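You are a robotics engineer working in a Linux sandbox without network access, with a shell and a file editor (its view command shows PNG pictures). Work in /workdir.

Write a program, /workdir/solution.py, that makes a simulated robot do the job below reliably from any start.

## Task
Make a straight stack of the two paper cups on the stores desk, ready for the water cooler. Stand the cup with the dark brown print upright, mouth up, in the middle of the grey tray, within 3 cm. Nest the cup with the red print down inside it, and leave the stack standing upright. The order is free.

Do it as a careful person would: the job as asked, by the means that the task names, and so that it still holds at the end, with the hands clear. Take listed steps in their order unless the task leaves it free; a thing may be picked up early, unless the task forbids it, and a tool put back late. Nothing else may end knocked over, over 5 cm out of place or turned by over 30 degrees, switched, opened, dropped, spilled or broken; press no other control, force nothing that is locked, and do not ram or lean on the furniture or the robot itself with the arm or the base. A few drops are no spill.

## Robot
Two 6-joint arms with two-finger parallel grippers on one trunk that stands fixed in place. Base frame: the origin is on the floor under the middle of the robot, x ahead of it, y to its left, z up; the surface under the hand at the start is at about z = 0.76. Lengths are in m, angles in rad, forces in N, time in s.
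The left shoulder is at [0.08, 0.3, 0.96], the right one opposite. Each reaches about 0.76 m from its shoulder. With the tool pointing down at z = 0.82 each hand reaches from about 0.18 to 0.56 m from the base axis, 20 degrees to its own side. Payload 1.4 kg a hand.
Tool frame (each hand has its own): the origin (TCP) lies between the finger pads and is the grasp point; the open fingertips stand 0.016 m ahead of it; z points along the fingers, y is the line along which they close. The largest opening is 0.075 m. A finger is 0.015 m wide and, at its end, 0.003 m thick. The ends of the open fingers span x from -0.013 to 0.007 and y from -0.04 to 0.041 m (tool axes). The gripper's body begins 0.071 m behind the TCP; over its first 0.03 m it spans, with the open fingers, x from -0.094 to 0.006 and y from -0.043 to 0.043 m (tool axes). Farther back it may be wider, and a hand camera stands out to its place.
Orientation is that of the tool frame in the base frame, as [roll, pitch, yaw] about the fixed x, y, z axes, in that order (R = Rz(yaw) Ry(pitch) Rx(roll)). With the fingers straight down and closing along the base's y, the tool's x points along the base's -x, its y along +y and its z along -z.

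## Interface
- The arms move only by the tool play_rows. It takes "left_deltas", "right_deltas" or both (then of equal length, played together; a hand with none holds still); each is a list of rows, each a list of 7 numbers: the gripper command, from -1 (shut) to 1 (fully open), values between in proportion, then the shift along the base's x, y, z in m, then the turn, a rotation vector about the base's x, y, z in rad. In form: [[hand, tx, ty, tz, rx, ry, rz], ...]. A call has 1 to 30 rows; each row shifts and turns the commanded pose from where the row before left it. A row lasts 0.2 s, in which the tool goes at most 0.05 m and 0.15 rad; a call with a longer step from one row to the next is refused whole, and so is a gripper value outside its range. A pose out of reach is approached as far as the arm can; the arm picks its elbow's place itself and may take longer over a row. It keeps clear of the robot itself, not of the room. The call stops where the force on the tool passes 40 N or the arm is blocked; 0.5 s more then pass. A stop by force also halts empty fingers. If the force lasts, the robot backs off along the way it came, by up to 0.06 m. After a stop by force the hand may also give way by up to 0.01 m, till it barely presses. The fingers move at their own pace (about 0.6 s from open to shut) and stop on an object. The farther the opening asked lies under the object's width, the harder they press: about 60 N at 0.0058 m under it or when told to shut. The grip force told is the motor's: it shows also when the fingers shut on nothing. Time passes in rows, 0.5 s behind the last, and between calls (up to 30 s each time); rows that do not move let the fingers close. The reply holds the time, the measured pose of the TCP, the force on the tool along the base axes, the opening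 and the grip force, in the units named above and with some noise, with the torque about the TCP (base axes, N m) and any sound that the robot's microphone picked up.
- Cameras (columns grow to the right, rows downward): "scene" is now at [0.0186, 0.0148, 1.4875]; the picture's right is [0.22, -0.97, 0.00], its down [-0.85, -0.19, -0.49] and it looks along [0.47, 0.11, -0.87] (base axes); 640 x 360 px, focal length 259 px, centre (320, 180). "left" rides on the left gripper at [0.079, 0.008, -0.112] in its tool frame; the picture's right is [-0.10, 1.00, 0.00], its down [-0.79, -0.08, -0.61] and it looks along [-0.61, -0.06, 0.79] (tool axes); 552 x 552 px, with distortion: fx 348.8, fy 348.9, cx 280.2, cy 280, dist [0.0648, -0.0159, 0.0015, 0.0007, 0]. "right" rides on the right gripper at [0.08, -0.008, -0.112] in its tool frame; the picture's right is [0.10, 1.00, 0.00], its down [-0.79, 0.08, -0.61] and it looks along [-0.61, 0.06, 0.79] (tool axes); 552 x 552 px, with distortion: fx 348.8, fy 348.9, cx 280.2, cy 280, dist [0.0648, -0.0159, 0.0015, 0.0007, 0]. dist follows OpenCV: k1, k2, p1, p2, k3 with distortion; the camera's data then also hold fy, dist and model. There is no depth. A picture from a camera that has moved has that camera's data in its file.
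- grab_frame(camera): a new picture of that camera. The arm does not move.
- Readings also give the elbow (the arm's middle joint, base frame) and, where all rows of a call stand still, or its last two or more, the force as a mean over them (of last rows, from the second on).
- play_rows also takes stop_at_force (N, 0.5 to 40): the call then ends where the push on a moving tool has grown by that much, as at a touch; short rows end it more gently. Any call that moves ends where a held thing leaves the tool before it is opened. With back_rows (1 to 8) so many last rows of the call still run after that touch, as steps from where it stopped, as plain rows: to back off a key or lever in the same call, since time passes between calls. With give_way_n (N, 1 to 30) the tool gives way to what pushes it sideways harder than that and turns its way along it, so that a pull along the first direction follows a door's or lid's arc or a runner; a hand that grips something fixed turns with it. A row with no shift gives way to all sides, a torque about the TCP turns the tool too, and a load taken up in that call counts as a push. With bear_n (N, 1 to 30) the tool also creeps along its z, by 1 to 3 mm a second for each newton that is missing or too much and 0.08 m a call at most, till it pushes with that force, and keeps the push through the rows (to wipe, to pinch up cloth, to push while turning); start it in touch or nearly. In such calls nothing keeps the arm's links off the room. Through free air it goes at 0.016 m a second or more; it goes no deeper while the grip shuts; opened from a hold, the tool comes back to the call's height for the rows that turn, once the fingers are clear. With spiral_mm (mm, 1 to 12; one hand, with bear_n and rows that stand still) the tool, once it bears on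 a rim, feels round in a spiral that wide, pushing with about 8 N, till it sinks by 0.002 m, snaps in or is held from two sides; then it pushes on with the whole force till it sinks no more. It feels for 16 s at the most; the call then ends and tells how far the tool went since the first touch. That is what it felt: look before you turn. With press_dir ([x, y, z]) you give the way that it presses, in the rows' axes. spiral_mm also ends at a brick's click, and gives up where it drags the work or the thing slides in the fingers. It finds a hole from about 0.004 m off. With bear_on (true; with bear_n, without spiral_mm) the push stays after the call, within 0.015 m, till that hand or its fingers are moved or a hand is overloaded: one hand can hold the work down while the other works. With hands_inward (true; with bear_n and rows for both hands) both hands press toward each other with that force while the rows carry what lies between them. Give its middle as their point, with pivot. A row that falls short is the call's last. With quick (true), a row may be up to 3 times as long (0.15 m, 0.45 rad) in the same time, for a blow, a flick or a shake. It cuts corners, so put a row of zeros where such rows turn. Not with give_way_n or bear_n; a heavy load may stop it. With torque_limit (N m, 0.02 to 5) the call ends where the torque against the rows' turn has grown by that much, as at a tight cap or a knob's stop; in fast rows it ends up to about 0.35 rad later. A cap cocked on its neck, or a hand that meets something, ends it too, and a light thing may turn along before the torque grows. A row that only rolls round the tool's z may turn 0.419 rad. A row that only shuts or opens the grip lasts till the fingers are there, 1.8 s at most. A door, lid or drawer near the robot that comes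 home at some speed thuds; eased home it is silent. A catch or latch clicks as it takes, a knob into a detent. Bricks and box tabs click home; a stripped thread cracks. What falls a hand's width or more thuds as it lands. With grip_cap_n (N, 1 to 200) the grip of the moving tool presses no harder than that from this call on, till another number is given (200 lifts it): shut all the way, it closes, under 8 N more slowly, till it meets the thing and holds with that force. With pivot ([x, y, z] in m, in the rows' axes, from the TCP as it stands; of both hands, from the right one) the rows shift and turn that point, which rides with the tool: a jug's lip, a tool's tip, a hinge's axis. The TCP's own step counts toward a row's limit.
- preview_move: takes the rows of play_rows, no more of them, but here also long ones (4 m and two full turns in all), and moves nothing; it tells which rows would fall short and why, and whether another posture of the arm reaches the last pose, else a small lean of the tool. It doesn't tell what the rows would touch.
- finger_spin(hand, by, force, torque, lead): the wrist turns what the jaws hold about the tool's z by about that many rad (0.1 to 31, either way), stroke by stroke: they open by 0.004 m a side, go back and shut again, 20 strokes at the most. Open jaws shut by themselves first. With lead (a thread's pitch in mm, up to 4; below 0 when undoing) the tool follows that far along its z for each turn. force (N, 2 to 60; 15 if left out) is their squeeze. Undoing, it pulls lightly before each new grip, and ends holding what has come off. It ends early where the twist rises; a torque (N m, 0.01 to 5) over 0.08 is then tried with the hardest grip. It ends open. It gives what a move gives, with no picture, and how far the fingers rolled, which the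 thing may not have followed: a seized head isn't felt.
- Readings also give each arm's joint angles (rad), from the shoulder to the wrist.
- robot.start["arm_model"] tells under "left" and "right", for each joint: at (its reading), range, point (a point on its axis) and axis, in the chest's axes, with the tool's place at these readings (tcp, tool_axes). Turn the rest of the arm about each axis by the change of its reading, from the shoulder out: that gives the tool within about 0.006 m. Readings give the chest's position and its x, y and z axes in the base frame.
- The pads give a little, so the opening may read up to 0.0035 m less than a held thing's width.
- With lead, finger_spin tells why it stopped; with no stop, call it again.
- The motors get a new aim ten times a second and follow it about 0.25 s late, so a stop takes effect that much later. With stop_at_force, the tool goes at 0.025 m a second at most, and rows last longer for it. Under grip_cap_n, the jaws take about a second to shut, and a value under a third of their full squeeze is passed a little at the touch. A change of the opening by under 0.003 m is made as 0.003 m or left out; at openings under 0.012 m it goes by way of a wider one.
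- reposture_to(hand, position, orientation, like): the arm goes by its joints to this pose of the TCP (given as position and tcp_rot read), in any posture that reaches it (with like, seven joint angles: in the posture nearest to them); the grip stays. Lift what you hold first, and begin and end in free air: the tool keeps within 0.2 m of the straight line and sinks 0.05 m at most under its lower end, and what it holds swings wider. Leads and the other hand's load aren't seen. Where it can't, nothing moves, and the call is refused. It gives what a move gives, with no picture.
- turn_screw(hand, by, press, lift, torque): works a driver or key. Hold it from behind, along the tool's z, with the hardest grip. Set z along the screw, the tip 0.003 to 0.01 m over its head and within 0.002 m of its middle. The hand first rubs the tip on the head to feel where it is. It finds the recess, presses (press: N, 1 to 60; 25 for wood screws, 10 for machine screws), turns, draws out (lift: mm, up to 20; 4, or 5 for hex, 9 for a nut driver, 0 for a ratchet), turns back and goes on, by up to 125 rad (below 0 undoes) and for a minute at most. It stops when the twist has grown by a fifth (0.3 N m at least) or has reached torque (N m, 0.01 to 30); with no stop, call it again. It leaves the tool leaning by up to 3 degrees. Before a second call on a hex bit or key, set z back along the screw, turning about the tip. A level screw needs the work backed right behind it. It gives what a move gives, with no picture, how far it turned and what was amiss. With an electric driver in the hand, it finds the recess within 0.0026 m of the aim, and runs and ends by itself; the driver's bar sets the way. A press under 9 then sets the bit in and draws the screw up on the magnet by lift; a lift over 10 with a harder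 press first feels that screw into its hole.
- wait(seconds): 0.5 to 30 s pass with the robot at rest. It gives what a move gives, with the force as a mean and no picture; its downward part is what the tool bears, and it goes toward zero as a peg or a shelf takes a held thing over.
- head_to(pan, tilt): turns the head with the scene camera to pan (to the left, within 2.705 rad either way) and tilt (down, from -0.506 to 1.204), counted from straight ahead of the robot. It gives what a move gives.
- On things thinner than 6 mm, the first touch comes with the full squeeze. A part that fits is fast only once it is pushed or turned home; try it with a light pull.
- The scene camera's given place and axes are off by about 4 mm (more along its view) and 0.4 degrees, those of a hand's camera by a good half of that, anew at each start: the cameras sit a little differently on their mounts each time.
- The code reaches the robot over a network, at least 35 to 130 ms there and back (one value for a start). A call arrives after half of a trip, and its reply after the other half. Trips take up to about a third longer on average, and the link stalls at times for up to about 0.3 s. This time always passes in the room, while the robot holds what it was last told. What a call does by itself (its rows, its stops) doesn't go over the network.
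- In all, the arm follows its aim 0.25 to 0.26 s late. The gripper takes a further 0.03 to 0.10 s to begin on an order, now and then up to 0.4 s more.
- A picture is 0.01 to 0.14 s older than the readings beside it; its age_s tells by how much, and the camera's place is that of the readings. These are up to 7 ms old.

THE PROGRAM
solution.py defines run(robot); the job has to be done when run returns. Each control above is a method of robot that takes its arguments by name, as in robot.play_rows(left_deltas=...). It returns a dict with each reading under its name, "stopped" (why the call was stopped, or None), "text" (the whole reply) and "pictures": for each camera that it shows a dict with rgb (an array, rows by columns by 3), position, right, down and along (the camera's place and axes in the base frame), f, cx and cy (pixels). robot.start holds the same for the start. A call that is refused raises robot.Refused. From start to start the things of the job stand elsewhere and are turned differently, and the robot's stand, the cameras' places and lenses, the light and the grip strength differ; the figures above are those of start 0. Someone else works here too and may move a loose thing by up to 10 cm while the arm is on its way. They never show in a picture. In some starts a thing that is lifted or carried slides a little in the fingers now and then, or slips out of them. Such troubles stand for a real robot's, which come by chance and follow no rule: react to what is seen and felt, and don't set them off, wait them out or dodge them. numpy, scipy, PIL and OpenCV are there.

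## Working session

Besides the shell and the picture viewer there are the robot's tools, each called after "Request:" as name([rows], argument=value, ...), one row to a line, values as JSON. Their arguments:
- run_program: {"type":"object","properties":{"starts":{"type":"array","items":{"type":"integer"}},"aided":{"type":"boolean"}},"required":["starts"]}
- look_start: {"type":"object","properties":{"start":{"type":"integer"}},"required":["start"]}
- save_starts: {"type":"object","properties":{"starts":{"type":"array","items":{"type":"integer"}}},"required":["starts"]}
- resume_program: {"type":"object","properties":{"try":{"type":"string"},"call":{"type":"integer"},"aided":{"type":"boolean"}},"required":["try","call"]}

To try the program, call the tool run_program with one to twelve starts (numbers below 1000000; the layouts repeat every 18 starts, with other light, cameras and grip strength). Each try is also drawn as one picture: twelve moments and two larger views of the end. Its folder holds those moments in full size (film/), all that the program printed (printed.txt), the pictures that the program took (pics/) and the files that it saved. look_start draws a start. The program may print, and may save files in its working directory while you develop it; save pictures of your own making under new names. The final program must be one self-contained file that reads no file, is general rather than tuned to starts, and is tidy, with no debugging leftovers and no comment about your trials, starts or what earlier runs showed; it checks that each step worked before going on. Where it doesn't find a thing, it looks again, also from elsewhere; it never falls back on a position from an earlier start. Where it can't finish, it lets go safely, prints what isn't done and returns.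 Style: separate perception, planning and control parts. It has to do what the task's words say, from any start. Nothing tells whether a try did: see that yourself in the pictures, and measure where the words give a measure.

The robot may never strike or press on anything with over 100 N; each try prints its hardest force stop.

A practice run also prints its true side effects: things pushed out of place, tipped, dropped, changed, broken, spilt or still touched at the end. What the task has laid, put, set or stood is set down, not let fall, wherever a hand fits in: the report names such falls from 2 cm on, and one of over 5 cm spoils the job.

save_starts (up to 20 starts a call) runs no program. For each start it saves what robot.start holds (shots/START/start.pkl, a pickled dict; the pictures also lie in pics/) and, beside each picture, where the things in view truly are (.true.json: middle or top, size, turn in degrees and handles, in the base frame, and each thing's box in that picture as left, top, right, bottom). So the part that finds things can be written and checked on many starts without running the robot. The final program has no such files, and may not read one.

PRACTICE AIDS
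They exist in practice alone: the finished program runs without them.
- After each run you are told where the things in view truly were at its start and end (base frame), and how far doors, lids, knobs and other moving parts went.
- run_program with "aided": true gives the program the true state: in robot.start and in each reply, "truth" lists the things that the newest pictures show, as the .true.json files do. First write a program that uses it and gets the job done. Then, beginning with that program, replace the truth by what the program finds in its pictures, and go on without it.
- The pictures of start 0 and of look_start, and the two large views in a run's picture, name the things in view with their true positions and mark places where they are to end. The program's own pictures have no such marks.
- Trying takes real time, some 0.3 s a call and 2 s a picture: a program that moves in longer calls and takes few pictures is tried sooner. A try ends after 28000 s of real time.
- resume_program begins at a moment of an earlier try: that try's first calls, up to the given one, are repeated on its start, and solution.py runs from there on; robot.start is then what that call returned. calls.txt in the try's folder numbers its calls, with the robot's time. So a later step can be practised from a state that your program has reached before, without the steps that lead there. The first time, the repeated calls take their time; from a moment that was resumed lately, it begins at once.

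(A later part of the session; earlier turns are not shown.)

```bash
cd /workdir/dev; cat p4_job.py; cat dbg_tail.py; cat build.py; cat lib.py
```

```text
# ---------------------------------------------------------------------------------------------
# The job
# ---------------------------------------------------------------------------------------------

class Load:
    """A pinched cup. The hand's camera tells how it sits in the fingers; link takes that pose to
    the one that agrees with the scene camera, which makes up for the errors of the arm's readings."""

    def __init__(self, hand, seen, agreed):
        self.hand, self.seen, self.link = hand, seen, np.eye(4)
        self.agree(agreed)

    @property
    def held(self):
        return self.seen.moved(self.link)

    def agree(self, cup):
        rotation = turn_onto(self.seen.axis, cup.axis)
        self.link = pose(rotation, cup.middle - rotation @ self.seen.middle)


class Job:
    def __init__(self, robot):
        self.rig = Rig(robot)
        self.models = {hand: ArmModel(robot.start, hand) for hand in HANDS}
        self.tray = self.brown = self.red = self.eye = None

    def park(self):
        for hand, model in self.models.items():
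            if np.linalg.norm(self.rig.tool(hand)[:3, 3] - model.parking()[:3, 3]) > 0.03:
                self.rig.travel(hand, model.parking())

    def survey(self):
        self.park()
        view = self.rig.look("scene")
        self.eye, self.tray = view.origin, find_tray(view)
        cups = [fit_standing(view, cup, self.tray, 0.003) if cup.standing else cup for cup in find_cups(view)]
        self.brown, self.red = (next((cup for cup in cups if cup.colour == colour), None) for colour in ("brown", "red"))
        self.rise = 0.0
        if self.brown and self.brown.standing:
            outer, rise = fit_stack(view, self.brown)
            dbg("stack", outer, rise)  #DBG
            if rise and not self.red:
                self.brown, self.rise = outer, rise
        dbg("survey", self.tray, *cups)  #DBG

    def cup_from_hand(self, hand, guess, slack, lean):
        cup = fit_cup(self.rig.look(hand), guess, slack, slack, lean)
        dbg("hand", cup, "moved", (cup.middle - guess.middle) * 1e3)  #DBG
        return cup

    def take(self, plan, cup, obstacles):
        rig, hand = self.rig, plan.hand
        grasp = plan.pinch.on(cup, plan.outward[None])[0]
        rig.openings[hand] = PINCH_OPENING
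        rig.travel(hand, viewpoint(self.models[hand], shifted(grasp, APPROACH * cup.axis), cup, obstacles))
        seen = self.cup_from_hand(hand, cup, 0.012, 0.07)
        if seen.quality < 0.55 or seen.colour != cup.colour or np.linalg.norm(seen.middle - cup.middle) > 0.035:
            raise Setback("the cup is not where it was")

        def aim():
            tcp, level = rig.tool(hand)[:3, 3], turn_onto(seen.axis, cup.axis)
            target = plan.pinch.on(seen, plan.outward[None])[0]
            return pose(target[:3, :3], tcp + level @ (target[:3, 3] - tcp))

        grasp = aim()
        rig.go(hand, shifted(grasp, 0.035 * cup.axis))
        rig.settle(hand, shifted(grasp, 0.030 * cup.axis), 0.004, 1)
        rig.go(hand, grasp, pace=GENTLE)
        for _ in range(3):
            seen = self.cup_from_hand(hand, seen, 0.005, 0.04)
            if seen.quality < 0.55:
                raise Setback("the cup is not at the fingers")
            grasp = aim()
            miss = grasp[:3, 3] - rig.tool(hand)[:3, 3]
            dbg("miss", miss * 1e3)  #DBG
            if abs(miss @ cup.axis) < 0.002 and np.linalg.norm(miss) < 0.004:
                break
            rig.go(hand, grasp, pace=GENTLE)
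            rig.settle(hand, grasp, 0.0015, 1)
        to_tool = np.linalg.inv(rig.tool(hand))
        load = Load(hand, seen.moved(to_tool), cup.moved(to_tool))
        rig.grip(hand, 0.0)
        return load

    def check(self, load):
        tool = self.rig.tool(load.hand)
        if self.rig.width(load.hand) < 0.001:
            raise Setback("the fingers hold nothing")
        seen = self.cup_from_hand(load.hand, load.seen.moved(tool), 0.005, 0.08)
        if seen.quality < 0.55:
            raise Setback("the cup is not in the fingers")
        load.seen = seen.moved(np.linalg.inv(tool))
        dbg("in hand", load.seen.mouth * 1e3, load.seen.axis, "width", self.rig.width(load.hand))  #DBG

    def sight(self, load, nest, slack):
        """Finds the held cup and its goal in one scene picture; gives where its foot is to go."""
        self.check(load)
        view, tool = self.rig.look("scene"), self.rig.tool(load.hand)
        guess = load.held.moved(tool)
        cup = fit_cup(view.without(self.brown, (PAPER, SLEEVE, BAND)) if nest else view, guess, slack, 0.0005, 0.05)
        dbg("scene held", cup, "moved", (cup.middle - guess.middle) * 1e3)  #DBG
        if cup.quality > 0.5:
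            load.agree(cup.moved(np.linalg.inv(tool)))
        if nest:
            self.brown = fit_standing(view.without(cup), self.brown, self.tray, 0.004)
            dbg("scene brown", self.brown)  #DBG
            return self.brown.foot
        self.tray = fit_tray(view, self.tray)
        dbg("scene tray", self.tray)  #DBG
        if self.tray.quality < 0.4:
            self.tray = find_tray(view)
            dbg("scene tray anew", self.tray)  #DBG
        return self.tray.floor

    def put(self, plan, load, goal, nest):
        rig, hand = self.rig, plan.hand
        foot = np.array([*goal.foot[:2], goal.foot[2] - NESTED_RISE * nest])
        entry = CUP_HEIGHT + 0.018 if nest else 0.07

        def holding(height, rotation):
            return upright_poses(load.held, foot + height * UP, rotation, [0.0])[0]

        def lower(height, tolerance=0.002):
            target = holding(height, rig.tool(hand)[:3, :3])
            rig.go(hand, target, pace=GENTLE)
            rig.settle(hand, target, tolerance, 1)

        start = rig.tool(hand)
        rig.go(hand, shifted(start, (entry + 0.018) * UP))
        self.check(load)
        rig.go(hand, holding(entry + 0.005, plan.placing[:3, :3]))
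        for attempt in range(4):
            foot = self.sight(load, nest, 0.01 if attempt == 0 else 0.004)
            cup = load.held.moved(rig.tool(hand))
            off = np.linalg.norm((cup.foot - foot)[:2])
            dbg("off", (cup.foot - foot) * 1e3, "tilt", np.degrees(cup.tilt))  #DBG
            if off < (0.004 if nest else 0.008) and cup.tilt < 0.06:
                break
            lower(entry)
        lower(0.075 if nest else 0.02)
        self.check(load)
        lower(NESTED_RISE - 0.002 if nest else -0.002)
        rig.look(hand); dbg("released", "(not yet)", load.held.moved(rig.tool(hand)), rig.reading[hand + "_force"])  #DBG
        rig.grip(hand, 0.03)
        rig.look(hand); dbg("released")  #DBG
        rig.go(hand, shifted(rig.tool(hand), 0.055 * UP))

    def transfer(self, cup, nest):
        other = self.brown if nest else self.red
        obstacles = Obstacles(self.tray, [other] if other else [])
        goal = Goal(self.brown.foot + NESTED_RISE * UP, CUP_HEIGHT - 0.005) if nest else Goal(self.tray.floor, 0.08)
        plan = plan_transfer(self.models.values(), cup, goal, obstacles, Obstacles(self.tray, []) if nest else obstacles,
                             self.eye)
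        dbg("plan", plan.hand, np.degrees(plan.pinch.slant), plan.pinch.side, plan.cost)  #DBG
        self.put(plan, self.take(plan, cup, obstacles), goal, nest)

    def work(self):
        self.rig.turn_head(0.0, 1.0)
        for _ in range(6):
            try:
                self.survey()
                if self.brown is None or self.brown.tilt > 0.2:
                    return
                if np.linalg.norm(self.brown.foot[:2] - self.tray.centre) > 0.02:
                    self.transfer(self.brown, False)
                elif self.red is not None and self.red.tilt < 0.2:
                    self.transfer(self.red, True)
                else:
                    return
            except Setback as setback:
                print("Setback:", setback)
                for hand in HANDS:
                    self.rig.grip(hand, PINCH_OPENING)


def run(robot):
    robot = Spy(robot)  #DBG
    Job(robot).work()
    robot.save()  #DBG


import pickle
np.set_printoptions(precision=1,suppress=True,linewidth=200)
SPY=[]
class Spy:
    def __init__(s,robot): s._r=robot;s.log=[];s.n=0;s.truth=None;s.t=0;SPY.append(s)
    def __getattr__(s,name):
        f=getattr(s._r,name)
        if name in('start','Refused'): return f
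        def call(**k):
            r=f(**k);s.n+=(name!='preview_move');s.t=r.get('t',s.t)
            if name=='grab_frame': s.truth=r.get('truth')
            s.log.append((s.n,name,{a:b for a,b in k.items() if 'deltas' not in a},{a:b for a,b in r.items() if a not in('pictures','text')}))
            if r.get('stopped') or 'sound' in r.get('text',''): print('   !!',s.n,r.get('stopped'),[l for l in r['text'].split('\n') if 'sound' in l])
            return r
        return call
    def save(s): pickle.dump(s.log,open('log.pkl','wb'))
def dbg(*a):
    s=SPY[-1] if SPY else None
    out=[]
    for x in a:
        if isinstance(x,Cup):
            o=f"[{x.colour} {x.middle*1e3} ax{np.degrees(x.axis[:2])} t{np.degrees(x.tilt):.0f} q{x.quality:.2f}"
            T=[t for t in (s and s.truth) or [] if t['name']=='paper cup' and 'centre' in t]
            if T:
                t=min(T,key=lambda t:np.linalg.norm(x.middle-t['centre']));o+=f" ERR{(x.middle-t['centre'])*1e3} t{t.get('tilt')}"
            out.append(o+']')
        elif isinstance(x,Tray): out.append(f"[tray {x.centre*1e3} q{x.quality:.2f}]")
        elif isinstance(x,float): out.append(f'{x:.4g}')
        else: out.append(str(x))
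    if a[0]=='released' and s.truth: out.append(str([(t['centre'],t.get('tilt')) for t in s.truth if t['name']=='paper cup' and 'centre' in t]))
    print(f"{s.n if s else 0:3d} {s.t if s else 0:5.1f}",*out)
import glob,sys,os
os.chdir(os.path.dirname(os.path.abspath(__file__)))
s=''.join(open(f).read() for f in sorted(glob.glob('p[0-9]_*.py')))
if 'final' in sys.argv: s=''.join(l for l in s.splitlines(True) if '#DBG' not in l)
else: s+=open('dbg_tail.py').read()
compile(s,'solution','exec');open('../solution.py','w').write(s);print(len(s.splitlines()),'lines')
import os,pickle,json,glob,time,sys
D=os.path.dirname(os.path.abspath(__file__))
exec(compile(''.join(open(f).read() for f in sorted(glob.glob(D+'/p[0-9]_*.py'))),'parts','exec'))
np.set_printoptions(precision=4,suppress=True,linewidth=190)
def draw(view,cups=(),tray=None,scale=1,crop=None):
    im=cv2.resize((view.rgb-4).astype(np.uint8)[...,::-1],None,fx=scale,fy=scale,interpolation=cv2.INTER_CUBIC)
    def dots(px,col):
        for p in (px+0.5)*scale-0.5: cv2.circle(im,(int(p[0]*16),int(p[1]*16)),16,col,-1,cv2.LINE_AA,4)
    for c in cups:
        a,b=across(c.axis);pts=cup_contours(view.origin,c)[0]
        dots(view.project(c.foot+pts@np.array([a,b,c.axis])),(255,0,255) if c.colour!='red' else (255,128,0))
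    if tray is not None:
        o=tray_outline(0)@turn(tray.yaw*UP)[:2,:2].T+tray.centre
        dots(view.project(np.column_stack([o,np.full(len(o),0.81)])),(0,255,255))
    if crop is not None:
        c,r=crop;c=((view.project(c)+.5)*scale).astype(int);im=cv2.copyMakeBorder(im,r,r,r,r,0);c=np.clip(c,0,np.array(im.shape[1::-1])-2*r);im=im[c[1]:c[1]+2*r,c[0]:c[0]+2*r]
    return im
def tile(ims,cols,path):
    ims=list(ims);h=max(i.shape[0] for i in ims);w=max(i.shape[1] for i in ims)
    ims=[cv2.copyMakeBorder(i,0,h-i.shape[0],0,w-i.shape[1],0) for i in ims]
    while len(ims)%cols: ims.append(ims[0]*0)
    cv2.imwrite(path,np.vstack([np.hstack(ims[j:j+cols]) for j in range(0,len(ims),cols)]))
```

Request:
run_program(starts=[1,2,3,4,10,13], aided=true)

```text
start 1: the program ran to its end; ended at 82 s after 57 calls; force stops 0; side effects: none; picture: runs/005_start1/film.png
truly, at the start (base frame, m): paper cup middle [0.448, 0.23, 0.816], turned -26.0 degrees; count parts tray top [0.341, 0.026, 0.764], turned 176.0 degrees; paper cup middle [0.381, -0.182, 0.816], turned -110.0 degrees; count sheet middle [0.485, -0.35, 0.76], its own corners [[0.371, -0.291, 0.76], [0.391, -0.438, 0.76], [0.599, -0.409, 0.76], [0.579, -0.262, 0.761]], 100% lying open; ink pad middle [0.485, 0.4, 0.766], turned -90.0 degrees; stores desk cards drawer middle [0.399, 0.262, 0.647], slid to 0.0 (shut 0.0, open 0.288); pen middle [0.589, -0.15, 0.765], turned -70.0 degrees; stores desk pens drawer middle [0.399, -0.458, 0.647], slid to 0.0 (shut 0.0, open 0.288); received stamp middle [0.665, 0.33, 0.795], turned -90.0 degrees; marker pen middle [0.649, -0.38, 0.769], turned -100.0 degrees; parts tray middle [0.341, 0.026, 0.785], turned 176.0 degrees; clipboard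 middle [0.515, -0.65, 0.769], turned -100.0 degrees
truly, at the end (base frame, m): paper cup middle [0.343, 0.023, 0.82], turned -20.0 degrees; count parts tray top [0.341, 0.026, 0.764], turned 176.0 degrees; paper cup middle [0.343, 0.024, 0.849], turned -123.0 degrees; paper cup top [0.343, 0.023, 0.769], turned -20.0 degrees; ink pad middle [0.485, 0.4, 0.766], turned -90.0 degrees; clipboard middle [0.515, -0.65, 0.769], turned -100.0 degrees; stores desk pens drawer middle [0.399, -0.458, 0.647], slid to 0.0 (shut 0.0, open 0.288)
truly, parts that move: stores desk cards drawer slides from 0 (shut) to 288 (open) mm: 0 at the start, 0 to 0 on the way, 0 at the end; stores desk pens drawer slides from 0 (shut) to 288 (open) mm: 0 at the start, 0 to 0 on the way, 0 at the end
 0.4 0.1]
 22  33.3 in hand [ -0.9 -42.6  -3. ] [-0.5 -0.1 -0.8] width 0.0038
 23  33.3 scene held [brown [344.3  26.3 890.6] ax[-0.8 -0.4] t1 q0.79 ERR[0.3 0.3 2.6] t1] moved [ 1.4  0.3 -0. ]
 23  33.3 scene tray [tray [341.6  25.9] q0.69]
 23  33.3 off [ 3.5  0.8 70.6] tilt 0.9006
 26  36.4 hand [brown [335.4  17.9 843.1] ax[1.  1.6] t2 q0.94 ERR[-3.6 -6.1  6.1] t1] moved [-0.3 -0.2  0.1]
 26  36.4 in hand [ -0.7 -42.9  -3.1] [-0.5 -0.1 -0.8] width 0.0038
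 29  38.7 released (not yet) [brown [343.6  23.5 822. ] ax[-0.3  0.6] t1 q0.94 ERR[0.6 0.5 1. ] t1] [-1.2, 0.9, 3.9] [([0.343, 0.023, 0.821], 1), ([0.381, -0.182, 0.816], 0)]
 31  40.2 released [([0.342, 0.022, 0.82], 0), ([0.381, -0.182, 0.816], 0)]
 34  46.7 stack [brown [340.7  22.1 820. ] ax[0. 0.] t0 q0.75 ERR[-1.3  0.1 -0. ] t0] 0.016
 34  46.7 survey [tray [341.6  25.8] q0.87] [red [ 382.9 -180.6  816. ] ax[0. 0.] t0 q0.79 ERR[1.9 1.4 0. ] t0] [brown [343.7  22.1 820. ] ax[0. 0.] t0 q0.75 ERR[ 1.7  0.1 -0. ] t0]
 34  46.7 plan right 35 -1 0.167
 36  54.6 hand [red [ 376.9 -178.7  815.1] ax[ 2.7 -0.7] t3 q0.96 ERR[-4.1  3.3 -0.9] t0] moved [-6.   1.8 -0.9]
 40  58.4 hand [red [ 379.1 -179.3  815.4] ax[ 3.1 -0.7] t3 q0.95 ERR[-1.9  2.7 -0.6] t0] moved [ 2.2 -0.5  0.4]
 40  58.4 miss [1.2 0.8 0.1]
 43  64.5 hand [red [ 380.  -173.9  955.2] ax[5.7 1.2] t6 q0.97 ERR[0.  2.1 0.2] t3] moved [3.7 5.7 1.2]
 43  64.5 in hand [-6.3 40.4 -1. ] [-0.6  0.1 -0.8] width 0.0053
 45  67.6 hand [red [339.8  20.6 958.9] ax[ 2.6 -0.9] t3 q0.97 ERR[ 0.8 -0.4 -1.1] t1] moved [ 0.   0.5 -0.2]
 45  67.6 in hand [-6.5 40.6 -0.6] [-0.6  0.1 -0.8] width 0.0053
 46  67.6 scene held [red [339.3  21.2 959.6] ax[-1.3 -0.7] t1 q0.90 ERR[ 0.3  0.2 -0.4] t1] moved [-4.2  1.9 -0. ]
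 46  67.6 scene brown [brown [343.9  21.7 820. ] ax[0. 0.] t0 q0.72 ERR[ 1.9 -0.3  0. ] t0]
 46  67.6 off [ -3.4   0.2 139.6] tilt 1.472
 49  71.2 hand [red [344.5  21.8 893. ] ax[ 3.8 -0.2] t4 q0.97 ERR[ 1.5 -1.2 -1. ] t1] moved [-0.2  0.3  0.1]
 49  71.2 in hand [-6.6 40.8 -0.5] [-0.6  0.1 -0.8] width 0.0053
 52  74.2 released (not yet) [red [344.8  22.5 849. ] ax[-0.1 -0.3] t0 q0.97 ERR[ 0.8 -0.5 -1. ] t1] [-1.5, -0.4, 3.8] [([0.343, 0.023, 0.82], 1), ([0.344, 0.023, 0.85], 1)]
 54  75.3 released [([0.343, 0.023, 0.82], 0), ([0.343, 0.024, 0.849], 0)]
 57  82.0 stack [brown [343.2  24.  820. ] ax[0. 0.] t0 q0.73 ERR[0.2 1.  0. ] t0] 0.031
 57  82.0 survey [tray [341.3  25.8] q0.78] [brown [344.7  22.5 820. ] ax[0. 0.] t0 q0.73 ERR[ 1.7 -0.5  0. ] t0]

start 2: the program ran to its end; ended at 103 s after 68 calls; force stops 0; side effects: none; picture: runs/005_start2/film.png
truly, at the start (base frame, m): paper cup middle [0.508, 0.282, 0.816], turned 68.0 degrees; count parts tray top [0.656, -0.005, 0.764], turned -173.0 degrees; paper cup middle [0.516, -0.254, 0.816], turned -15.0 degrees; paper cup top [0.508, 0.282, 0.765], turned 68.0 degrees; count sheet middle [0.635, -0.4, 0.76], its own corners [[0.521, -0.341, 0.76], [0.541, -0.488, 0.76], [0.749, -0.459, 0.76], [0.729, -0.312, 0.761]], 100% lying open; stores desk pens drawer middle [0.549, -0.508, 0.647], slid to 0.0 (shut 0.0, open 0.288); parts tray middle [0.656, -0.005, 0.785], turned -173.0 degrees; ink pad middle [0.635, 0.35, 0.766], turned -90.0 degrees
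truly, at the end (base frame, m): paper cup middle [0.673, -0.004, 0.82], turned 68.0 degrees; count parts tray top [0.656, -0.005, 0.764], turned -173.0 degrees; paper cup middle [0.673, -0.004, 0.849], turned -17.0 degrees
truly, parts that move: stores desk pens drawer slides from 0 (shut) to 288 (open) mm: 0 at the start, 0 to 0 on the way, 0 at the end; stores desk cards drawer slides from 0 (shut) to 288 (open) mm: 0 at the start, 0 to 0 on the way, 0 at the end
 3.0, 3.6] [([0.663, -0.009, 0.822], 3), ([0.516, -0.254, 0.816], 0)]
 36  56.3 released [([0.666, -0.01, 0.82], 0), ([0.516, -0.254, 0.816], 0)]
 39  64.0 stack [brown [668.2  -9.6 820. ] ax[0. 0.] t0 q0.83 ERR[2.2 0.4 0. ] t0] 0
 39  64.0 survey [tray [658.6  -4.8] q0.63] [brown [669.7  -9.6 820. ] ax[0. 0.] t0 q0.83 ERR[3.7 0.4 0. ] t0] [red [ 520.2 -253.3  816. ] ax[0. 0.] t0 q0.80 ERR[4.2 0.7 0. ] t0]
 39  64.0 plan right 70 -1 1.822
 41  70.6 hand [red [ 512.2 -256.8  819.5] ax[-1.2  1.1] t2 q0.94 ERR[-3.8 -2.8  3.5] t0] moved [-8.  -3.6  3.5]
 45  75.4 hand [red [ 512.9 -259.7  815.1] ax[-1.4  2.3] t3 q0.95 ERR[-3.1 -5.7 -0.9] t0] moved [ 0.6 -2.8 -4.4]
 45  75.4 miss [ 1.  -3.3 -3.4]
 47  76.3 hand [red [ 512.6 -260.   815.1] ax[-1.3  2.5] t3 q0.93 ERR[-3.4 -6.  -0.9] t0] moved [-0.3 -0.3 -0. ]
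 47  76.3 miss [-0.3 -1.1 -0.5]
 50  81.8 hand [red [ 510.8 -262.7  949.3] ax[-1.   2.1] t2 q0.98 ERR[-4.2 -4.7  1.3] t0] moved [ 2.5 -1.5 -0.9]
 50  81.8 in hand [ 5.8 39.6 -6.3] [-0.9  0.1 -0.4] width 0.0075
 52  85.7 hand [red [664.4 -19.3 967.7] ax[-2.8  3. ] t4 q0.93 ERR[-4.6 -1.3  1.7] t2] moved [ 0.1 -0.   0.1]
 52  85.7 in hand [ 5.7 39.8 -6.3] [-0.9  0.1 -0.4] width 0.0075
 53  85.7 scene held [red [671.  -18.  968.4] ax[-2.6  1.6] t3 q0.86 ERR[ 2.  -0.   2.4] t2] moved [-1.1 -5.5  0. ]
 53  85.7 scene brown [brown [669.4  -9.2 820. ] ax[0. 0.] t0 q0.84 ERR[3.4 0.8 0. ] t0]
 53  85.7 off [  4.1 -10.4 148.5] tilt 3.041
 56  88.1 hand [red [663.2 -10.1 949.6] ax[-0.2  1.6] t2 q0.94 ERR[-4.8 -0.1  1.6] t1] moved [ 0.   0.  -0.4]
 56  88.1 in hand [ 6.1 39.8 -6. ] [-0.9  0.1 -0.3] width 0.0075
 57  88.1 scene held [red [669.   -9.2 950. ] ax[0.5 0.5] t1 q0.86 ERR[1.  0.8 2. ] t1] moved [-0.8 -0.3 -0.1]
 57  88.1 scene brown [brown [669.1  -9.3 820. ] ax[0. 0.] t0 q0.84 ERR[3.1 0.7 0. ] t0]
 57  88.1 off [ -0.5  -0.4 130. ] tilt 0.6681
 60  91.3 hand [red [662.5  -9.  895. ] ax[-0.5  1.2] t1 q0.97 ERR[-4.5 -1.   1. ] t1] moved [-0.3  0.4 -0.1]
 60  91.3 in hand [ 6.3 40.3 -6.1] [-0.9  0.1 -0.3] width 0.0075
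 63  94.3 released (not yet) [red [673.   -7.1 851.1] ax[-1.2 -0.7] t1 q0.97 ERR[ 1.  -1.1  1.1] t2] [2.7, 1.2, 3.1] [([0.672, -0.005, 0.821], 1), ([0.672, -0.006, 0.85], 2)]
 65  95.3 released [([0.673, -0.004, 0.82], 0), ([0.673, -0.004, 0.849], 0)]
 68 102.9 stack [brown [675.   -4.1 820. ] ax[0. 0.] t0 q0.87 ERR[ 2.  -0.1  0. ] t0] 0.019
 68 102.9 survey [tray [658.7  -4.7] q0.66] [brown [676.5  -2.6 820. ] ax[0. 0.] t0 q0.87 ERR[3.5 1.4 0. ] t0]

start 3: the program ran to its end; ended at 88 s after 63 calls; force stops 0; side effects: none; picture: runs/005_start3/film.png
truly, at the start (base frame, m): paper cup middle [0.699, 0.211, 0.816], turned 54.0 degrees; count parts tray top [0.517, 0.102, 0.764], turned 177.0 degrees; paper cup middle [0.565, -0.169, 0.816], turned -107.0 degrees; paper cup top [0.699, 0.211, 0.765], turned 54.0 degrees; count sheet middle [0.535, -0.35, 0.76], its own corners [[0.421, -0.291, 0.76], [0.441, -0.438, 0.76], [0.649, -0.409, 0.76], [0.629, -0.262, 0.761]], 100% lying open; ink pad middle [0.535, 0.4, 0.766], turned -90.0 degrees; stores desk cards drawer middle [0.449, 0.262, 0.647], slid to 0.0 (shut 0.0, open 0.288); parts tray middle [0.517, 0.102, 0.785], turned 177.0 degrees; stores desk pens drawer middle [0.449, -0.458, 0.647], slid to 0.0 (shut 0.0, open 0.288); received stamp middle [0.715, 0.33, 0.795], turned -90.0 degrees; issued stamp middle [0.715, 0.45, 0.795], turned -90.0 degrees; clipboard middle [0.565, -0.65, 0.769], turned -100.0 degrees
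truly, at the end (base frame, m): paper cup middle [0.524, 0.106, 0.82], turned 55.0 degrees; count parts tray top [0.517, 0.102, 0.764], turned 177.0 degrees; paper cup middle [0.524, 0.105, 0.848], turned -126.0 degrees; paper cup top [0.524, 0.106, 0.769], turned 55.0 degrees
truly, parts that move: stores desk cards drawer slides from 0 (shut) to 288 (open) mm: 0 at the start, 0 to 0 on the way, 0 at the end; stores desk pens drawer slides from 0 (shut) to 288 (open) mm: 0 at the start, 0 to 0 on the way, 0 at the end
.102, 0.821], 1), ([0.565, -0.169, 0.816], 0)]
 31  41.9 released [([0.519, 0.101, 0.82], 0), ([0.565, -0.169, 0.816], 0)]
 34  48.5 stack [brown [505.7 102.9 820. ] ax[0. 0.] t0 q0.80 ERR[-13.3   1.9   0. ] t0] 0.016
 34  48.5 survey [tray [508. 103.] q0.64] [red [ 557.8 -167.5  816. ] ax[0. 0.] t0 q0.82 ERR[-7.2  1.5  0. ] t0] [brown [510.7 101.4 820. ] ax[0. 0.] t0 q0.80 ERR[-8.3  0.4  0. ] t0]
 34  48.5 plan right 55 -1 0.7064
 36  56.0 hand [red [ 568.6 -162.5  819.2] ax[-0.4 -0.6] t1 q0.96 ERR[3.6 6.5 3.2] t0] moved [10.8  5.   3.2]
 40  60.5 hand [red [ 566.5 -163.1  822.4] ax[ 0.  -1.6] t2 q0.98 ERR[1.5 5.9 6.4] t0] moved [-2.1 -0.6  3.2]
 40  60.5 miss [-3.1 -1.  -9.6]
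 42  61.9 hand [red [ 566.6 -164.   822.4] ax[ 0.1 -1.7] t2 q0.98 ERR[1.6 5.  6.4] t0] moved [ 0.1 -0.9 -0. ]
 42  61.9 miss [-0.3 -0.8  0.9]
 45  67.2 hand [red [ 573.7 -159.3  955.6] ax[ 0.4 -1.7] t2 q0.99 ERR[1.7 4.7 7.6] t0] moved [11.   3.8  0.4]
 45  67.2 in hand [-3.  41.6  0.3] [-0.8  0.1 -0.6] width 0.0065
 47  70.9 hand [red [520.4 100.5 975. ] ax[-1.4 -1.8] t2 q0.98 ERR[-1.6  9.5 11. ] t2] moved [-0.1 -0.   0.4]
 47  70.9 in hand [-3.2 41.6 -0. ] [-0.8  0.1 -0.6] width 0.0065
 48  70.9 scene held [red [509.4  91.1 968.5] ax[-1.9  1.1] t2 q0.87 ERR[-12.6   0.1   4.5] t2] moved [-2.2 -6.  -0.1]
 48  70.9 scene brown [brown [510.2 101.5 820. ] ax[0. 0.] t0 q0.82 ERR[-8.8  0.5 -0. ] t0]
 48  70.9 off [  1.  -11.5 148.5] tilt 2.157
 51  73.4 hand [red [522.8 111.9 956.4] ax[ 0.4 -3.1] t3 q0.98 ERR[-1.2  9.9 11.4] t0] moved [-0.2  0.5 -0.7]
 51  73.4 in hand [-2.6 42.   0.5] [-0.8  0.1 -0.6] width 0.0065
 52  73.4 scene held [red [511.3 102.4 949.9] ax[-0.2  0. ] t0 q0.87 ERR[-12.7   0.4   4.9] t0] moved [-0.2 -0.2 -0. ]
 52  73.4 scene brown [brown [510.5 101.6 820. ] ax[0. 0.] t0 q0.83 ERR[-8.5  0.6  0. ] t0]
 52  73.4 off [  1.    0.9 129.9] tilt 0.2049
 55  76.7 hand [red [520.1 111.6 897.4] ax[ 1.1 -3.3] t3 q0.82 ERR[ 0.1  8.6 11.4] t1] moved [ 0.  -0.5  0.4]
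 55  76.7 in hand [-2.9 41.6  0. ] [-0.8  0.1 -0.6] width 0.0065
 58  79.5 released (not yet) [red [512.4 104.2 851.6] ax[-0.7 -0.7] t1 q0.82 ERR[-11.6  -0.8   3.6] t1] [-2.1, 0.0, 2.4] [([0.524, 0.105, 0.82], 0), ([0.524, 0.105, 0.848], 1)]
 60  80.5 released [([0.524, 0.106, 0.82], 0), ([0.524, 0.105, 0.848], 0)]
 63  88.0 stack [brown [514.2 107.  820. ] ax[0. 0.] t0 q0.81 ERR[-9.8  1.   0. ] t0] 0.016
 63  88.0 survey [tray [507.9 102.5] q0.61] [brown [515.7 105.5 820. ] ax[0. 0.] t0 q0.81 ERR[-8.3 -0.5  0. ] t0]

start 4: the program ran to its end; ended at 101 s after 68 calls; force stops 0; side effects: none; picture: runs/005_start4/film.png
truly, at the start (base frame, m): paper cup middle [0.65, 0.155, 0.816], turned -118.0 degrees; count parts tray top [0.599, -0.065, 0.764], turned 144.0 degrees; paper cup middle [0.395, -0.153, 0.816], turned -164.0 degrees; ink pad middle [0.485, 0.35, 0.766], turned -90.0 degrees; count sheet middle [0.485, -0.4, 0.76], its own corners [[0.371, -0.341, 0.76], [0.391, -0.488, 0.76], [0.599, -0.459, 0.76], [0.579, -0.312, 0.761]], 100% lying open; stores desk cards drawer middle [0.399, 0.212, 0.647], slid to 0.0 (shut 0.0, open 0.288); received stamp middle [0.665, 0.28, 0.795], turned -90.0 degrees; issued stamp middle [0.665, 0.4, 0.795], turned -90.0 degrees; stores desk pens drawer middle [0.399, -0.508, 0.647], slid to 0.0 (shut 0.0, open 0.288); parts tray middle [0.599, -0.065, 0.785], turned 144.0 degrees; pen middle [0.773, -0.2, 0.765], turned -70.0 degrees; clipboard middle [0.515, -0.7, 0.769], turned -100.0 degrees
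truly, at the end (base frame, m): paper cup middle [0.604, -0.074, 0.82], turned -128.0 degrees; count parts tray top [0.599, -0.065, 0.764], turned 144.0 degrees; paper cup middle [0.604, -0.074, 0.85], turned -163.0 degrees; count sheet middle [0.485, -0.4, 0.76], its own corners [[0.371, -0.341, 0.76], [0.391, -0.488, 0.76], [0.599, -0.459, 0.76], [0.579, -0.312, 0.761]], 100% lying open; stores desk pens drawer middle [0.399, -0.508, 0.647], slid to 0.0 (shut 0.0, open 0.288); clipboard middle [0.515, -0.7, 0.769], turned -100.0 degrees
truly, parts that move: stores desk cards drawer slides from 0 (shut) to 288 (open) mm: 0 at the start, 0 to 0 on the way, 0 at the end; stores desk pens drawer slides from 0 (shut) to 288 (open) mm: 0 at the start, 0 to 0 on the way, 0 at the end
[red [ 394.9 -130.8  846.5] ax[-0.7 -0.5] t1 q0.20 ERR[  0.9 -57.8  30.5] t0] moved [ 0.2 22.7 30.5]
Setback: the cup is not where it was
 39  62.7 stack [brown [598.3 -74.1 820. ] ax[0. 0.] t0 q0.81 ERR[-2.7 -0.1  0. ] t0] 0
 39  62.7 survey [tray [596.4 -65.4] q0.60] [brown [599.8 -74.1 820. ] ax[0. 0.] t0 q0.81 ERR[-1.2 -0.1  0. ] t0] [red [393.6 -73.7 816. ] ax[0. 0.] t0 q0.79 ERR[-0.4 -0.7  0. ] t0]
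 39  62.7 plan right 50 -1 0.4465
 41  70.0 hand [red [394.8 -60.7 823.5] ax[-1.6 -2.5] t3 q0.96 ERR[ 0.8 12.3  7.5] t0] moved [ 1.2 13.   7.5]
 44  73.8 hand [red [392.7 -62.4 825.2] ax[-0.1 -1.3] t1 q0.98 ERR[-1.3 10.6  9.2] t0] moved [-2.1 -1.7  1.7]
 44  73.8 miss [-0.9  0.1 -2.1]
 47  75.9 hand [red [392.  -62.1 826.1] ax[-1.2 -1.9] t2 q0.98 ERR[-2.  10.9 10.1] t0] moved [-0.7  0.3  0.9]
 47  75.9 miss [-1.5 -0.5  0.7]
 50  81.3 hand [red [405.6 -61.8 964.6] ax[-2.3  0.1] t2 q0.98 ERR[-1.4  9.2 11.6] t2] moved [13.3 -0.8 -0.9]
 50  81.3 in hand [-2.4 42.9  1. ] [-0.7  0.1 -0.7] width 0.0056
 52  84.2 hand [red [600.3 -62.1 975.1] ax[-1.3 -1.4] t2 q0.99 ERR[ 3.3  3.9 10.1] t1] moved [ 2.1  1.2 -2.2]
 52  84.2 in hand [-2.8 44.4  5.1] [-0.7  0.1 -0.7] width 0.0054
 53  84.2 scene held [red [595.6 -66.  964.3] ax[-0.  -0.2] t0 q0.88 ERR[-1.4  0.  -1.7] t1] moved [-5.8  7.5 -0. ]
 53  84.2 scene brown [brown [599.8 -74.  820. ] ax[0. 0.] t0 q0.81 ERR[-1.2 -0.   0. ] t0]
 53  84.2 off [ -4.1   8.2 144.3] tilt 0.1907
 56  86.6 hand [red [604.3 -70.6 955.9] ax[-1.  -1.2] t2 q0.99 ERR[3.3 3.4 9.9] t1] moved [ 0.1 -0.7 -0.4]
 56  86.6 in hand [-2.7 43.7  5.4] [-0.7  0.1 -0.7] width 0.0054
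 57  86.6 scene held [red [599.6 -74.6 945.1] ax[ 0.2 -0.3] t0 q0.88 ERR[-1.4 -0.6 -0.9] t1] moved [-0.  -0.1 -0. ]
 57  86.6 scene brown [brown [599.6 -74.7 820. ] ax[0. 0.] t0 q0.83 ERR[-1.4 -0.7  0. ] t0]
 57  86.6 off [ -0.2   0.4 125.1] tilt 0.3688
 60  89.7 hand [red [602.2 -71.  908.5] ax[-4.6 -2.1] t5 q0.94 ERR[ 1.2  4.  13.5] t0] moved [-1.9 -0.4  3.7]
 60  89.7 in hand [-2.1 42.6 -1. ] [-0.7  0.1 -0.7] width 0.0054
 63  92.7 released (not yet) [red [602.9 -72.9 851.3] ax[-1.1 -0.2] t1 q0.94 ERR[-4.1  1.1  1.3] t2] [-2.3, -1.0, 1.1] [([0.606, -0.074, 0.821], 2), ([0.607, -0.074, 0.85], 2)]
 65  93.9 released [([0.604, -0.074, 0.82], 0), ([0.604, -0.074, 0.85], 0)]
 68 100.6 stack [brown [599.8 -75.1 820. ] ax[0. 0.] t0 q0.78 ERR[-4.2 -1.1  0. ] t0] 0.019
 68 100.6 survey [tray [596.  -65.8] q0.64] [brown [602.8 -75.1 820. ] ax[0. 0.] t0 q0.78 ERR[-1.2 -1.1  0. ] t0]

start 10: the program ran to its end; ended at 83 s after 61 calls; force stops 0; side effects: none; picture: runs/005_start10/film.png
truly, at the start (base frame, m): paper cup middle [0.486, 0.016, 0.816], turned -62.0 degrees; count parts tray top [0.46, -0.289, 0.764], turned 115.0 degrees; paper cup middle [0.268, -0.404, 0.816], turned 95.0 degrees; parts tray middle [0.46, -0.289, 0.785], turned 115.0 degrees; pen middle [0.396, -0.537, 0.765], turned -115.0 degrees; stores desk cards drawer middle [0.503, -0.062, 0.647], slid to 0.0 (shut 0.0, open 0.288); received stamp middle [0.739, -0.202, 0.795], turned -135.0 degrees; count sheet middle [0.131, -0.555, 0.76], its own corners [[0.091, -0.433, 0.76], [0.002, -0.551, 0.76], [0.17, -0.677, 0.76], [0.259, -0.559, 0.761]], 100% lying open; ink pad middle [0.661, -0.025, 0.766], turned -135.0 degrees
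truly, at the end (base frame, m): paper cup middle [0.461, -0.288, 0.82], turned -71.0 degrees; paper cup middle [0.461, -0.288, 0.849], turned 79.0 degrees; count sheet middle [0.131, -0.555, 0.76], its own corners [[0.091, -0.433, 0.76], [0.002, -0.551, 0.76], [0.17, -0.677, 0.76], [0.259, -0.559, 0.761]], 100% lying open; marker pen middle [0.276, -0.742, 0.769], turned -145.0 degrees; pen middle [0.396, -0.537, 0.765], turned -115.0 degrees; right safety gear cupboard door middle [0.358, 0.906, 0.92], turned to 0.0 degrees (shut 0.0, open 105.0); clipboard middle [-0.06, -0.788, 0.769], turned -145.0 degrees
truly, parts that move: stores desk cards drawer slides from 0 (shut) to 288 (open) mm: 0 at the start, 0 to 0 on the way, 0 at the end; right safety gear cupboard door turns from 0 (shut) to 105 (open) degrees: 0 at the start, 0 to 0 on the way, 0 at the end; stores desk pens drawer slides from 0 (shut) to 288 (open) mm: 0 at the start, 0 to 0 on the way, 0 at the end
.816], 0)]
 30  42.4 released [([0.459, -0.288, 0.82], 0), ([0.268, -0.404, 0.816], 0)]
 33  48.6 stack [brown [ 455.1 -287.4  820. ] ax[0. 0.] t0 q0.82 ERR[-3.9  0.6  0. ] t0] 0.016
 33  48.6 survey [tray [ 457.6 -289.8] q0.63] [red [ 266.9 -405.3  816. ] ax[0. 0.] t0 q0.86 ERR[-1.1 -1.3  0. ] t0] [brown [ 458.1 -288.9  820. ] ax[0. 0.] t0 q0.82 ERR[-0.9 -0.9  0. ] t0]
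 33  48.6 plan right 35 -1 0.167
 35  55.2 hand [red [ 265.4 -398.6  815.4] ax[ 2.9 -0.3] t3 q0.98 ERR[-2.6  5.4 -0.6] t0] moved [-1.4  6.7 -0.6]
 38  58.0 hand [red [ 267.2 -399.5  814.9] ax[ 3.  -0.6] t3 q0.96 ERR[-0.8  4.5 -1.1] t0] moved [ 1.7 -0.9 -0.5]
 38  58.0 miss [-2.   0.8 -4.4]
 40  58.9 hand [red [ 267.3 -399.8  814.7] ax[ 3.1 -0.5] t3 q0.94 ERR[-0.7  4.2 -1.3] t0] moved [ 0.1 -0.2 -0.2]
 40  58.9 miss [ 0.4 -0.8  0.8]
 43  64.9 hand [red [ 270.6 -393.   958.9] ax[ 5.8 -2.2] t6 q0.97 ERR[ 0.6  5.  -1.1] t3] moved [7.9 3.  2.3]
 43  64.9 in hand [-7.2 41.1 -2.5] [-0.6  0.1 -0.8] width 0.005
 45  68.0 hand [red [ 461.1 -281.1  957.8] ax[-1.9 -3.1] t4 q0.97 ERR[ 3.1  3.9 -4.2] t5] moved [4.4 2.8 0.4]
 45  68.0 in hand [-7.3 41.6 -2.8] [-0.5  0.1 -0.9] width 0.0043
 46  68.0 scene held [red [ 458.1 -286.7  959.7] ax[-3.8 -2.8] t5 q0.88 ERR[ 0.1 -1.7 -2.3] t5] moved [-2.4 -0.1  0. ]
 46  68.0 scene brown [brown [ 457.7 -288.7  820. ] ax[0. 0.] t0 q0.82 ERR[-1.3 -0.7 -0. ] t0]
 46  68.0 off [  4.1   4.8 139.9] tilt 4.742
 49  70.5 hand [red [ 459.2 -283.7  946.2] ax[ 2.5 -0.1] t2 q0.97 ERR[ 3.2  3.3 -3.8] t0] moved [-0.  -0.1  0.2]
 49  70.5 in hand [-7.4 41.3 -2.9] [-0.5  0.1 -0.9] width 0.0043
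 50  70.5 scene held [red [ 456.  -288.1  948.7] ax[0.4 0. ] t0 q0.89 ERR[-0.  -1.1 -1.3] t0] moved [-0.4  1.1  0. ]
 50  70.5 scene brown [brown [ 457.6 -288.8  820. ] ax[0. 0.] t0 q0.82 ERR[-1.4 -0.8  0. ] t0]
 50  70.5 off [ -2.    0.7 128.7] tilt 0.3556
 53  73.5 hand [red [ 458.5 -284.2  892.4] ax[ 0.8 -2.5] t3 q0.95 ERR[2.5 2.8 0.4] t1] moved [-0.8  0.   3.3]
 53  73.5 in hand [-6.2 40.3 -7.5] [-0.5  0.  -0.9] width 0.0043
 56  76.4 released (not yet) [red [ 461.6 -289.1  850.4] ax[-1.  -0.1] t1 q0.95 ERR[-1.4 -2.1  1.4] t2] [-2.1, -0.4, 2.9] [([0.462, -0.288, 0.821], 1), ([0.463, -0.287, 0.849], 2)]
 58  77.5 released [([0.461, -0.288, 0.82], 0), ([0.461, -0.288, 0.849], 0)]
 61  82.7 stack [brown [ 459.2 -287.8  820. ] ax[0. 0.] t0 q0.81 ERR[-1.8  0.2  0. ] t0] 0.019
 61  82.7 survey [tray [ 457.7 -289.4] q0.64] [brown [ 459.2 -289.3  820. ] ax[0. 0.] t0 q0.81 ERR[-1.8 -1.3  0. ] t0]

start 13: the program ran to its end; ended at 83 s after 63 calls; force stops 0; side effects: none; picture: runs/005_start13/film.png
truly, at the start (base frame, m): paper cup middle [0.528, -0.031, 0.816], turned 73.0 degrees; count parts tray top [0.426, -0.271, 0.764], turned -16.0 degrees; parts tray middle [0.426, -0.271, 0.785], turned -16.0 degrees; pen middle [0.484, -0.584, 0.765], turned -115.0 degrees; stores desk cards drawer middle [0.538, -0.097, 0.647], slid to 0.0 (shut 0.0, open 0.288); received stamp middle [0.774, -0.237, 0.795], turned -135.0 degrees; count sheet middle [0.166, -0.59, 0.76], its own corners [[0.127, -0.468, 0.76], [0.038, -0.586, 0.76], [0.206, -0.713, 0.76], [0.295, -0.595, 0.761]], 100% lying open; ink pad middle [0.697, -0.06, 0.766], turned -135.0 degrees
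truly, at the end (base frame, m): paper cup middle [0.432, -0.268, 0.82], turned 79.0 degrees; paper cup middle [0.432, -0.268, 0.848], turned 82.0 degrees; count sheet middle [0.166, -0.59, 0.76], its own corners [[0.127, -0.468, 0.76], [0.038, -0.586, 0.76], [0.206, -0.713, 0.76], [0.295, -0.595, 0.761]], 100% lying open; marker pen middle [0.363, -0.789, 0.769], turned -145.0 degrees; right safety gear cupboard door middle [0.393, 0.871, 0.92], turned to 0.0 degrees (shut 0.0, open 105.0); pen middle [0.484, -0.584, 0.765], turned -115.0 degrees; clipboard middle [-0.025, -0.824, 0.769], turned -145.0 degrees; parts tray middle [0.426, -0.271, 0.785], turned -16.0 degrees
truly, parts that move: stores desk cards drawer slides from 0 (shut) to 288 (open) mm: 0 at the start, 0 to 0 on the way, 0 at the end; right safety gear cupboard door turns from 0 (shut) to 105 (open) degrees: 0 at the start, 0 to 0 on the way, 0 at the end; stores desk pens drawer slides from 0 (shut) to 288 (open) mm: 0 at the start, 0 to 0 on the way, 0 at the end

 30  41.9 released [([0.422, -0.269, 0.82], 0), ([0.335, -0.529, 0.816], 0)]
 33  48.2 stack [brown [ 424.8 -272.2  820. ] ax[0. 0.] t0 q0.91 ERR[ 2.8 -3.2 -0. ] t0] 0.016
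 33  48.2 survey [tray [ 430.8 -274. ] q0.72] [red [ 340.3 -530.6  816. ] ax[0. 0.] t0 q0.90 ERR[ 5.3 -1.6 -0. ] t0] [brown [ 427.8 -272.2  820. ] ax[0. 0.] t0 q0.91 ERR[ 5.8 -3.2 -0. ] t0]
 33  48.2 plan right 35 -1 0.167
 35  53.4 hand [red [ 323.2 -545.9  814.3] ax[1.6 5.9] t6 q0.89 ERR[-11.8 -16.9  -1.7] t0] moved [-17.1 -15.3  -1.7]
 39  57.3 hand [red [ 322.8 -542.6  815.3] ax[2.6 6.2] t7 q0.97 ERR[-12.2 -13.6  -0.7] t0] moved [-0.5  3.4  1. ]
 39  57.3 miss [-1.3  1.6 -2.4]
 42  58.9 hand [red [ 323.9 -540.5  815.1] ax[2.4 6.1] t7 q0.96 ERR[-11.1 -11.5  -0.9] t0] moved [ 1.1  2.  -0.2]
 42  58.9 miss [2.5 1.4 1.2]
 45  64.4 hand [red [ 330.9 -547.4  954.9] ax[5.9 4.6] t7 q0.98 ERR[ -8.1 -11.4  -2.1] t3] moved [ 5.4 -7.7 -2.8]
 45  64.4 in hand [-6.5 42.   3.9] [-0.6  0.1 -0.8] width 0.0052
 47  68.1 hand [red [ 409.1 -286.4  959.8] ax[2.3 6.9] t7 q0.98 ERR[-0.9 -5.4 -0.2] t2] moved [ 0.  -0.2 -0. ]
 47  68.1 in hand [-6.6 42.   4.1] [-0.6  0.1 -0.8] width 0.0052
 48  68.1 scene held [red [ 414.4 -283.   960.7] ax[0.3 1.8] t2 q0.94 ERR[ 4.4 -2.   0.7] t2] moved [-11.1  -7.2  -0.1]
 48  68.1 scene brown [brown [ 427.7 -272.2  820. ] ax[0. 0.] t0 q0.91 ERR[ 5.7 -3.2 -0. ] t0]
 48  68.1 off [-13.6 -12.6 140.8] tilt 1.833
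 51  70.7 hand [red [ 422.1 -273.8  948.7] ax[2.2 5.2] t6 q0.98 ERR[-0.9 -5.8 -1.3] t1] moved [-0.2 -0.  -0.5]
 51  70.7 in hand [-6.1 42.1  4.3] [-0.6  0.1 -0.8] width 0.0052
 52  70.7 scene held [red [ 427.5 -270.7  949.7] ax[0.2 0.3] t0 q0.94 ERR[ 4.5 -2.7 -0.3] t1] moved [ 0.1 -0.2 -0. ]
 52  70.7 scene brown [brown [ 428.  -272.1  820. ] ax[0. 0.] t0 q0.90 ERR[ 6.  -3.1 -0. ] t0]
 52  70.7 off [ -0.8   1.2 129.7] tilt 0.3588
 55  74.0 hand [red [ 420.9 -274.4  896.7] ax[-1.5  4.9] t5 q0.97 ERR[-3.1 -6.4  3.7] t1] moved [-2.2  0.6  5. ]
 55  74.0 in hand [-5.2 40.  -2.9] [-0.6  0.1 -0.8] width 0.005
 58  77.0 released (not yet) [red [ 435.3 -271.1  851.6] ax[-1.7 -0.1] t2 q0.97 ERR[ 0.3 -2.1  2.6] t2] [-5.7, -1.1, 4.0] [([0.434, -0.269, 0.821], 2), ([0.435, -0.269, 0.849], 2)]
 60  78.1 released [([0.432, -0.268, 0.82], 0), ([0.432, -0.268, 0.848], 0)]
 63  82.9 stack [brown [ 437.3 -271.6  820. ] ax[0. 0.] t0 q0.89 ERR[ 5.3 -3.6  0. ] t0] 0.028
 63  82.9 survey [tray [ 430.3 -274. ] q0.66] [brown [ 437.3 -271.6  820. ] ax[0. 0.] t0 q0.89 ERR[ 5.3 -3.6  0. ] t0]
```

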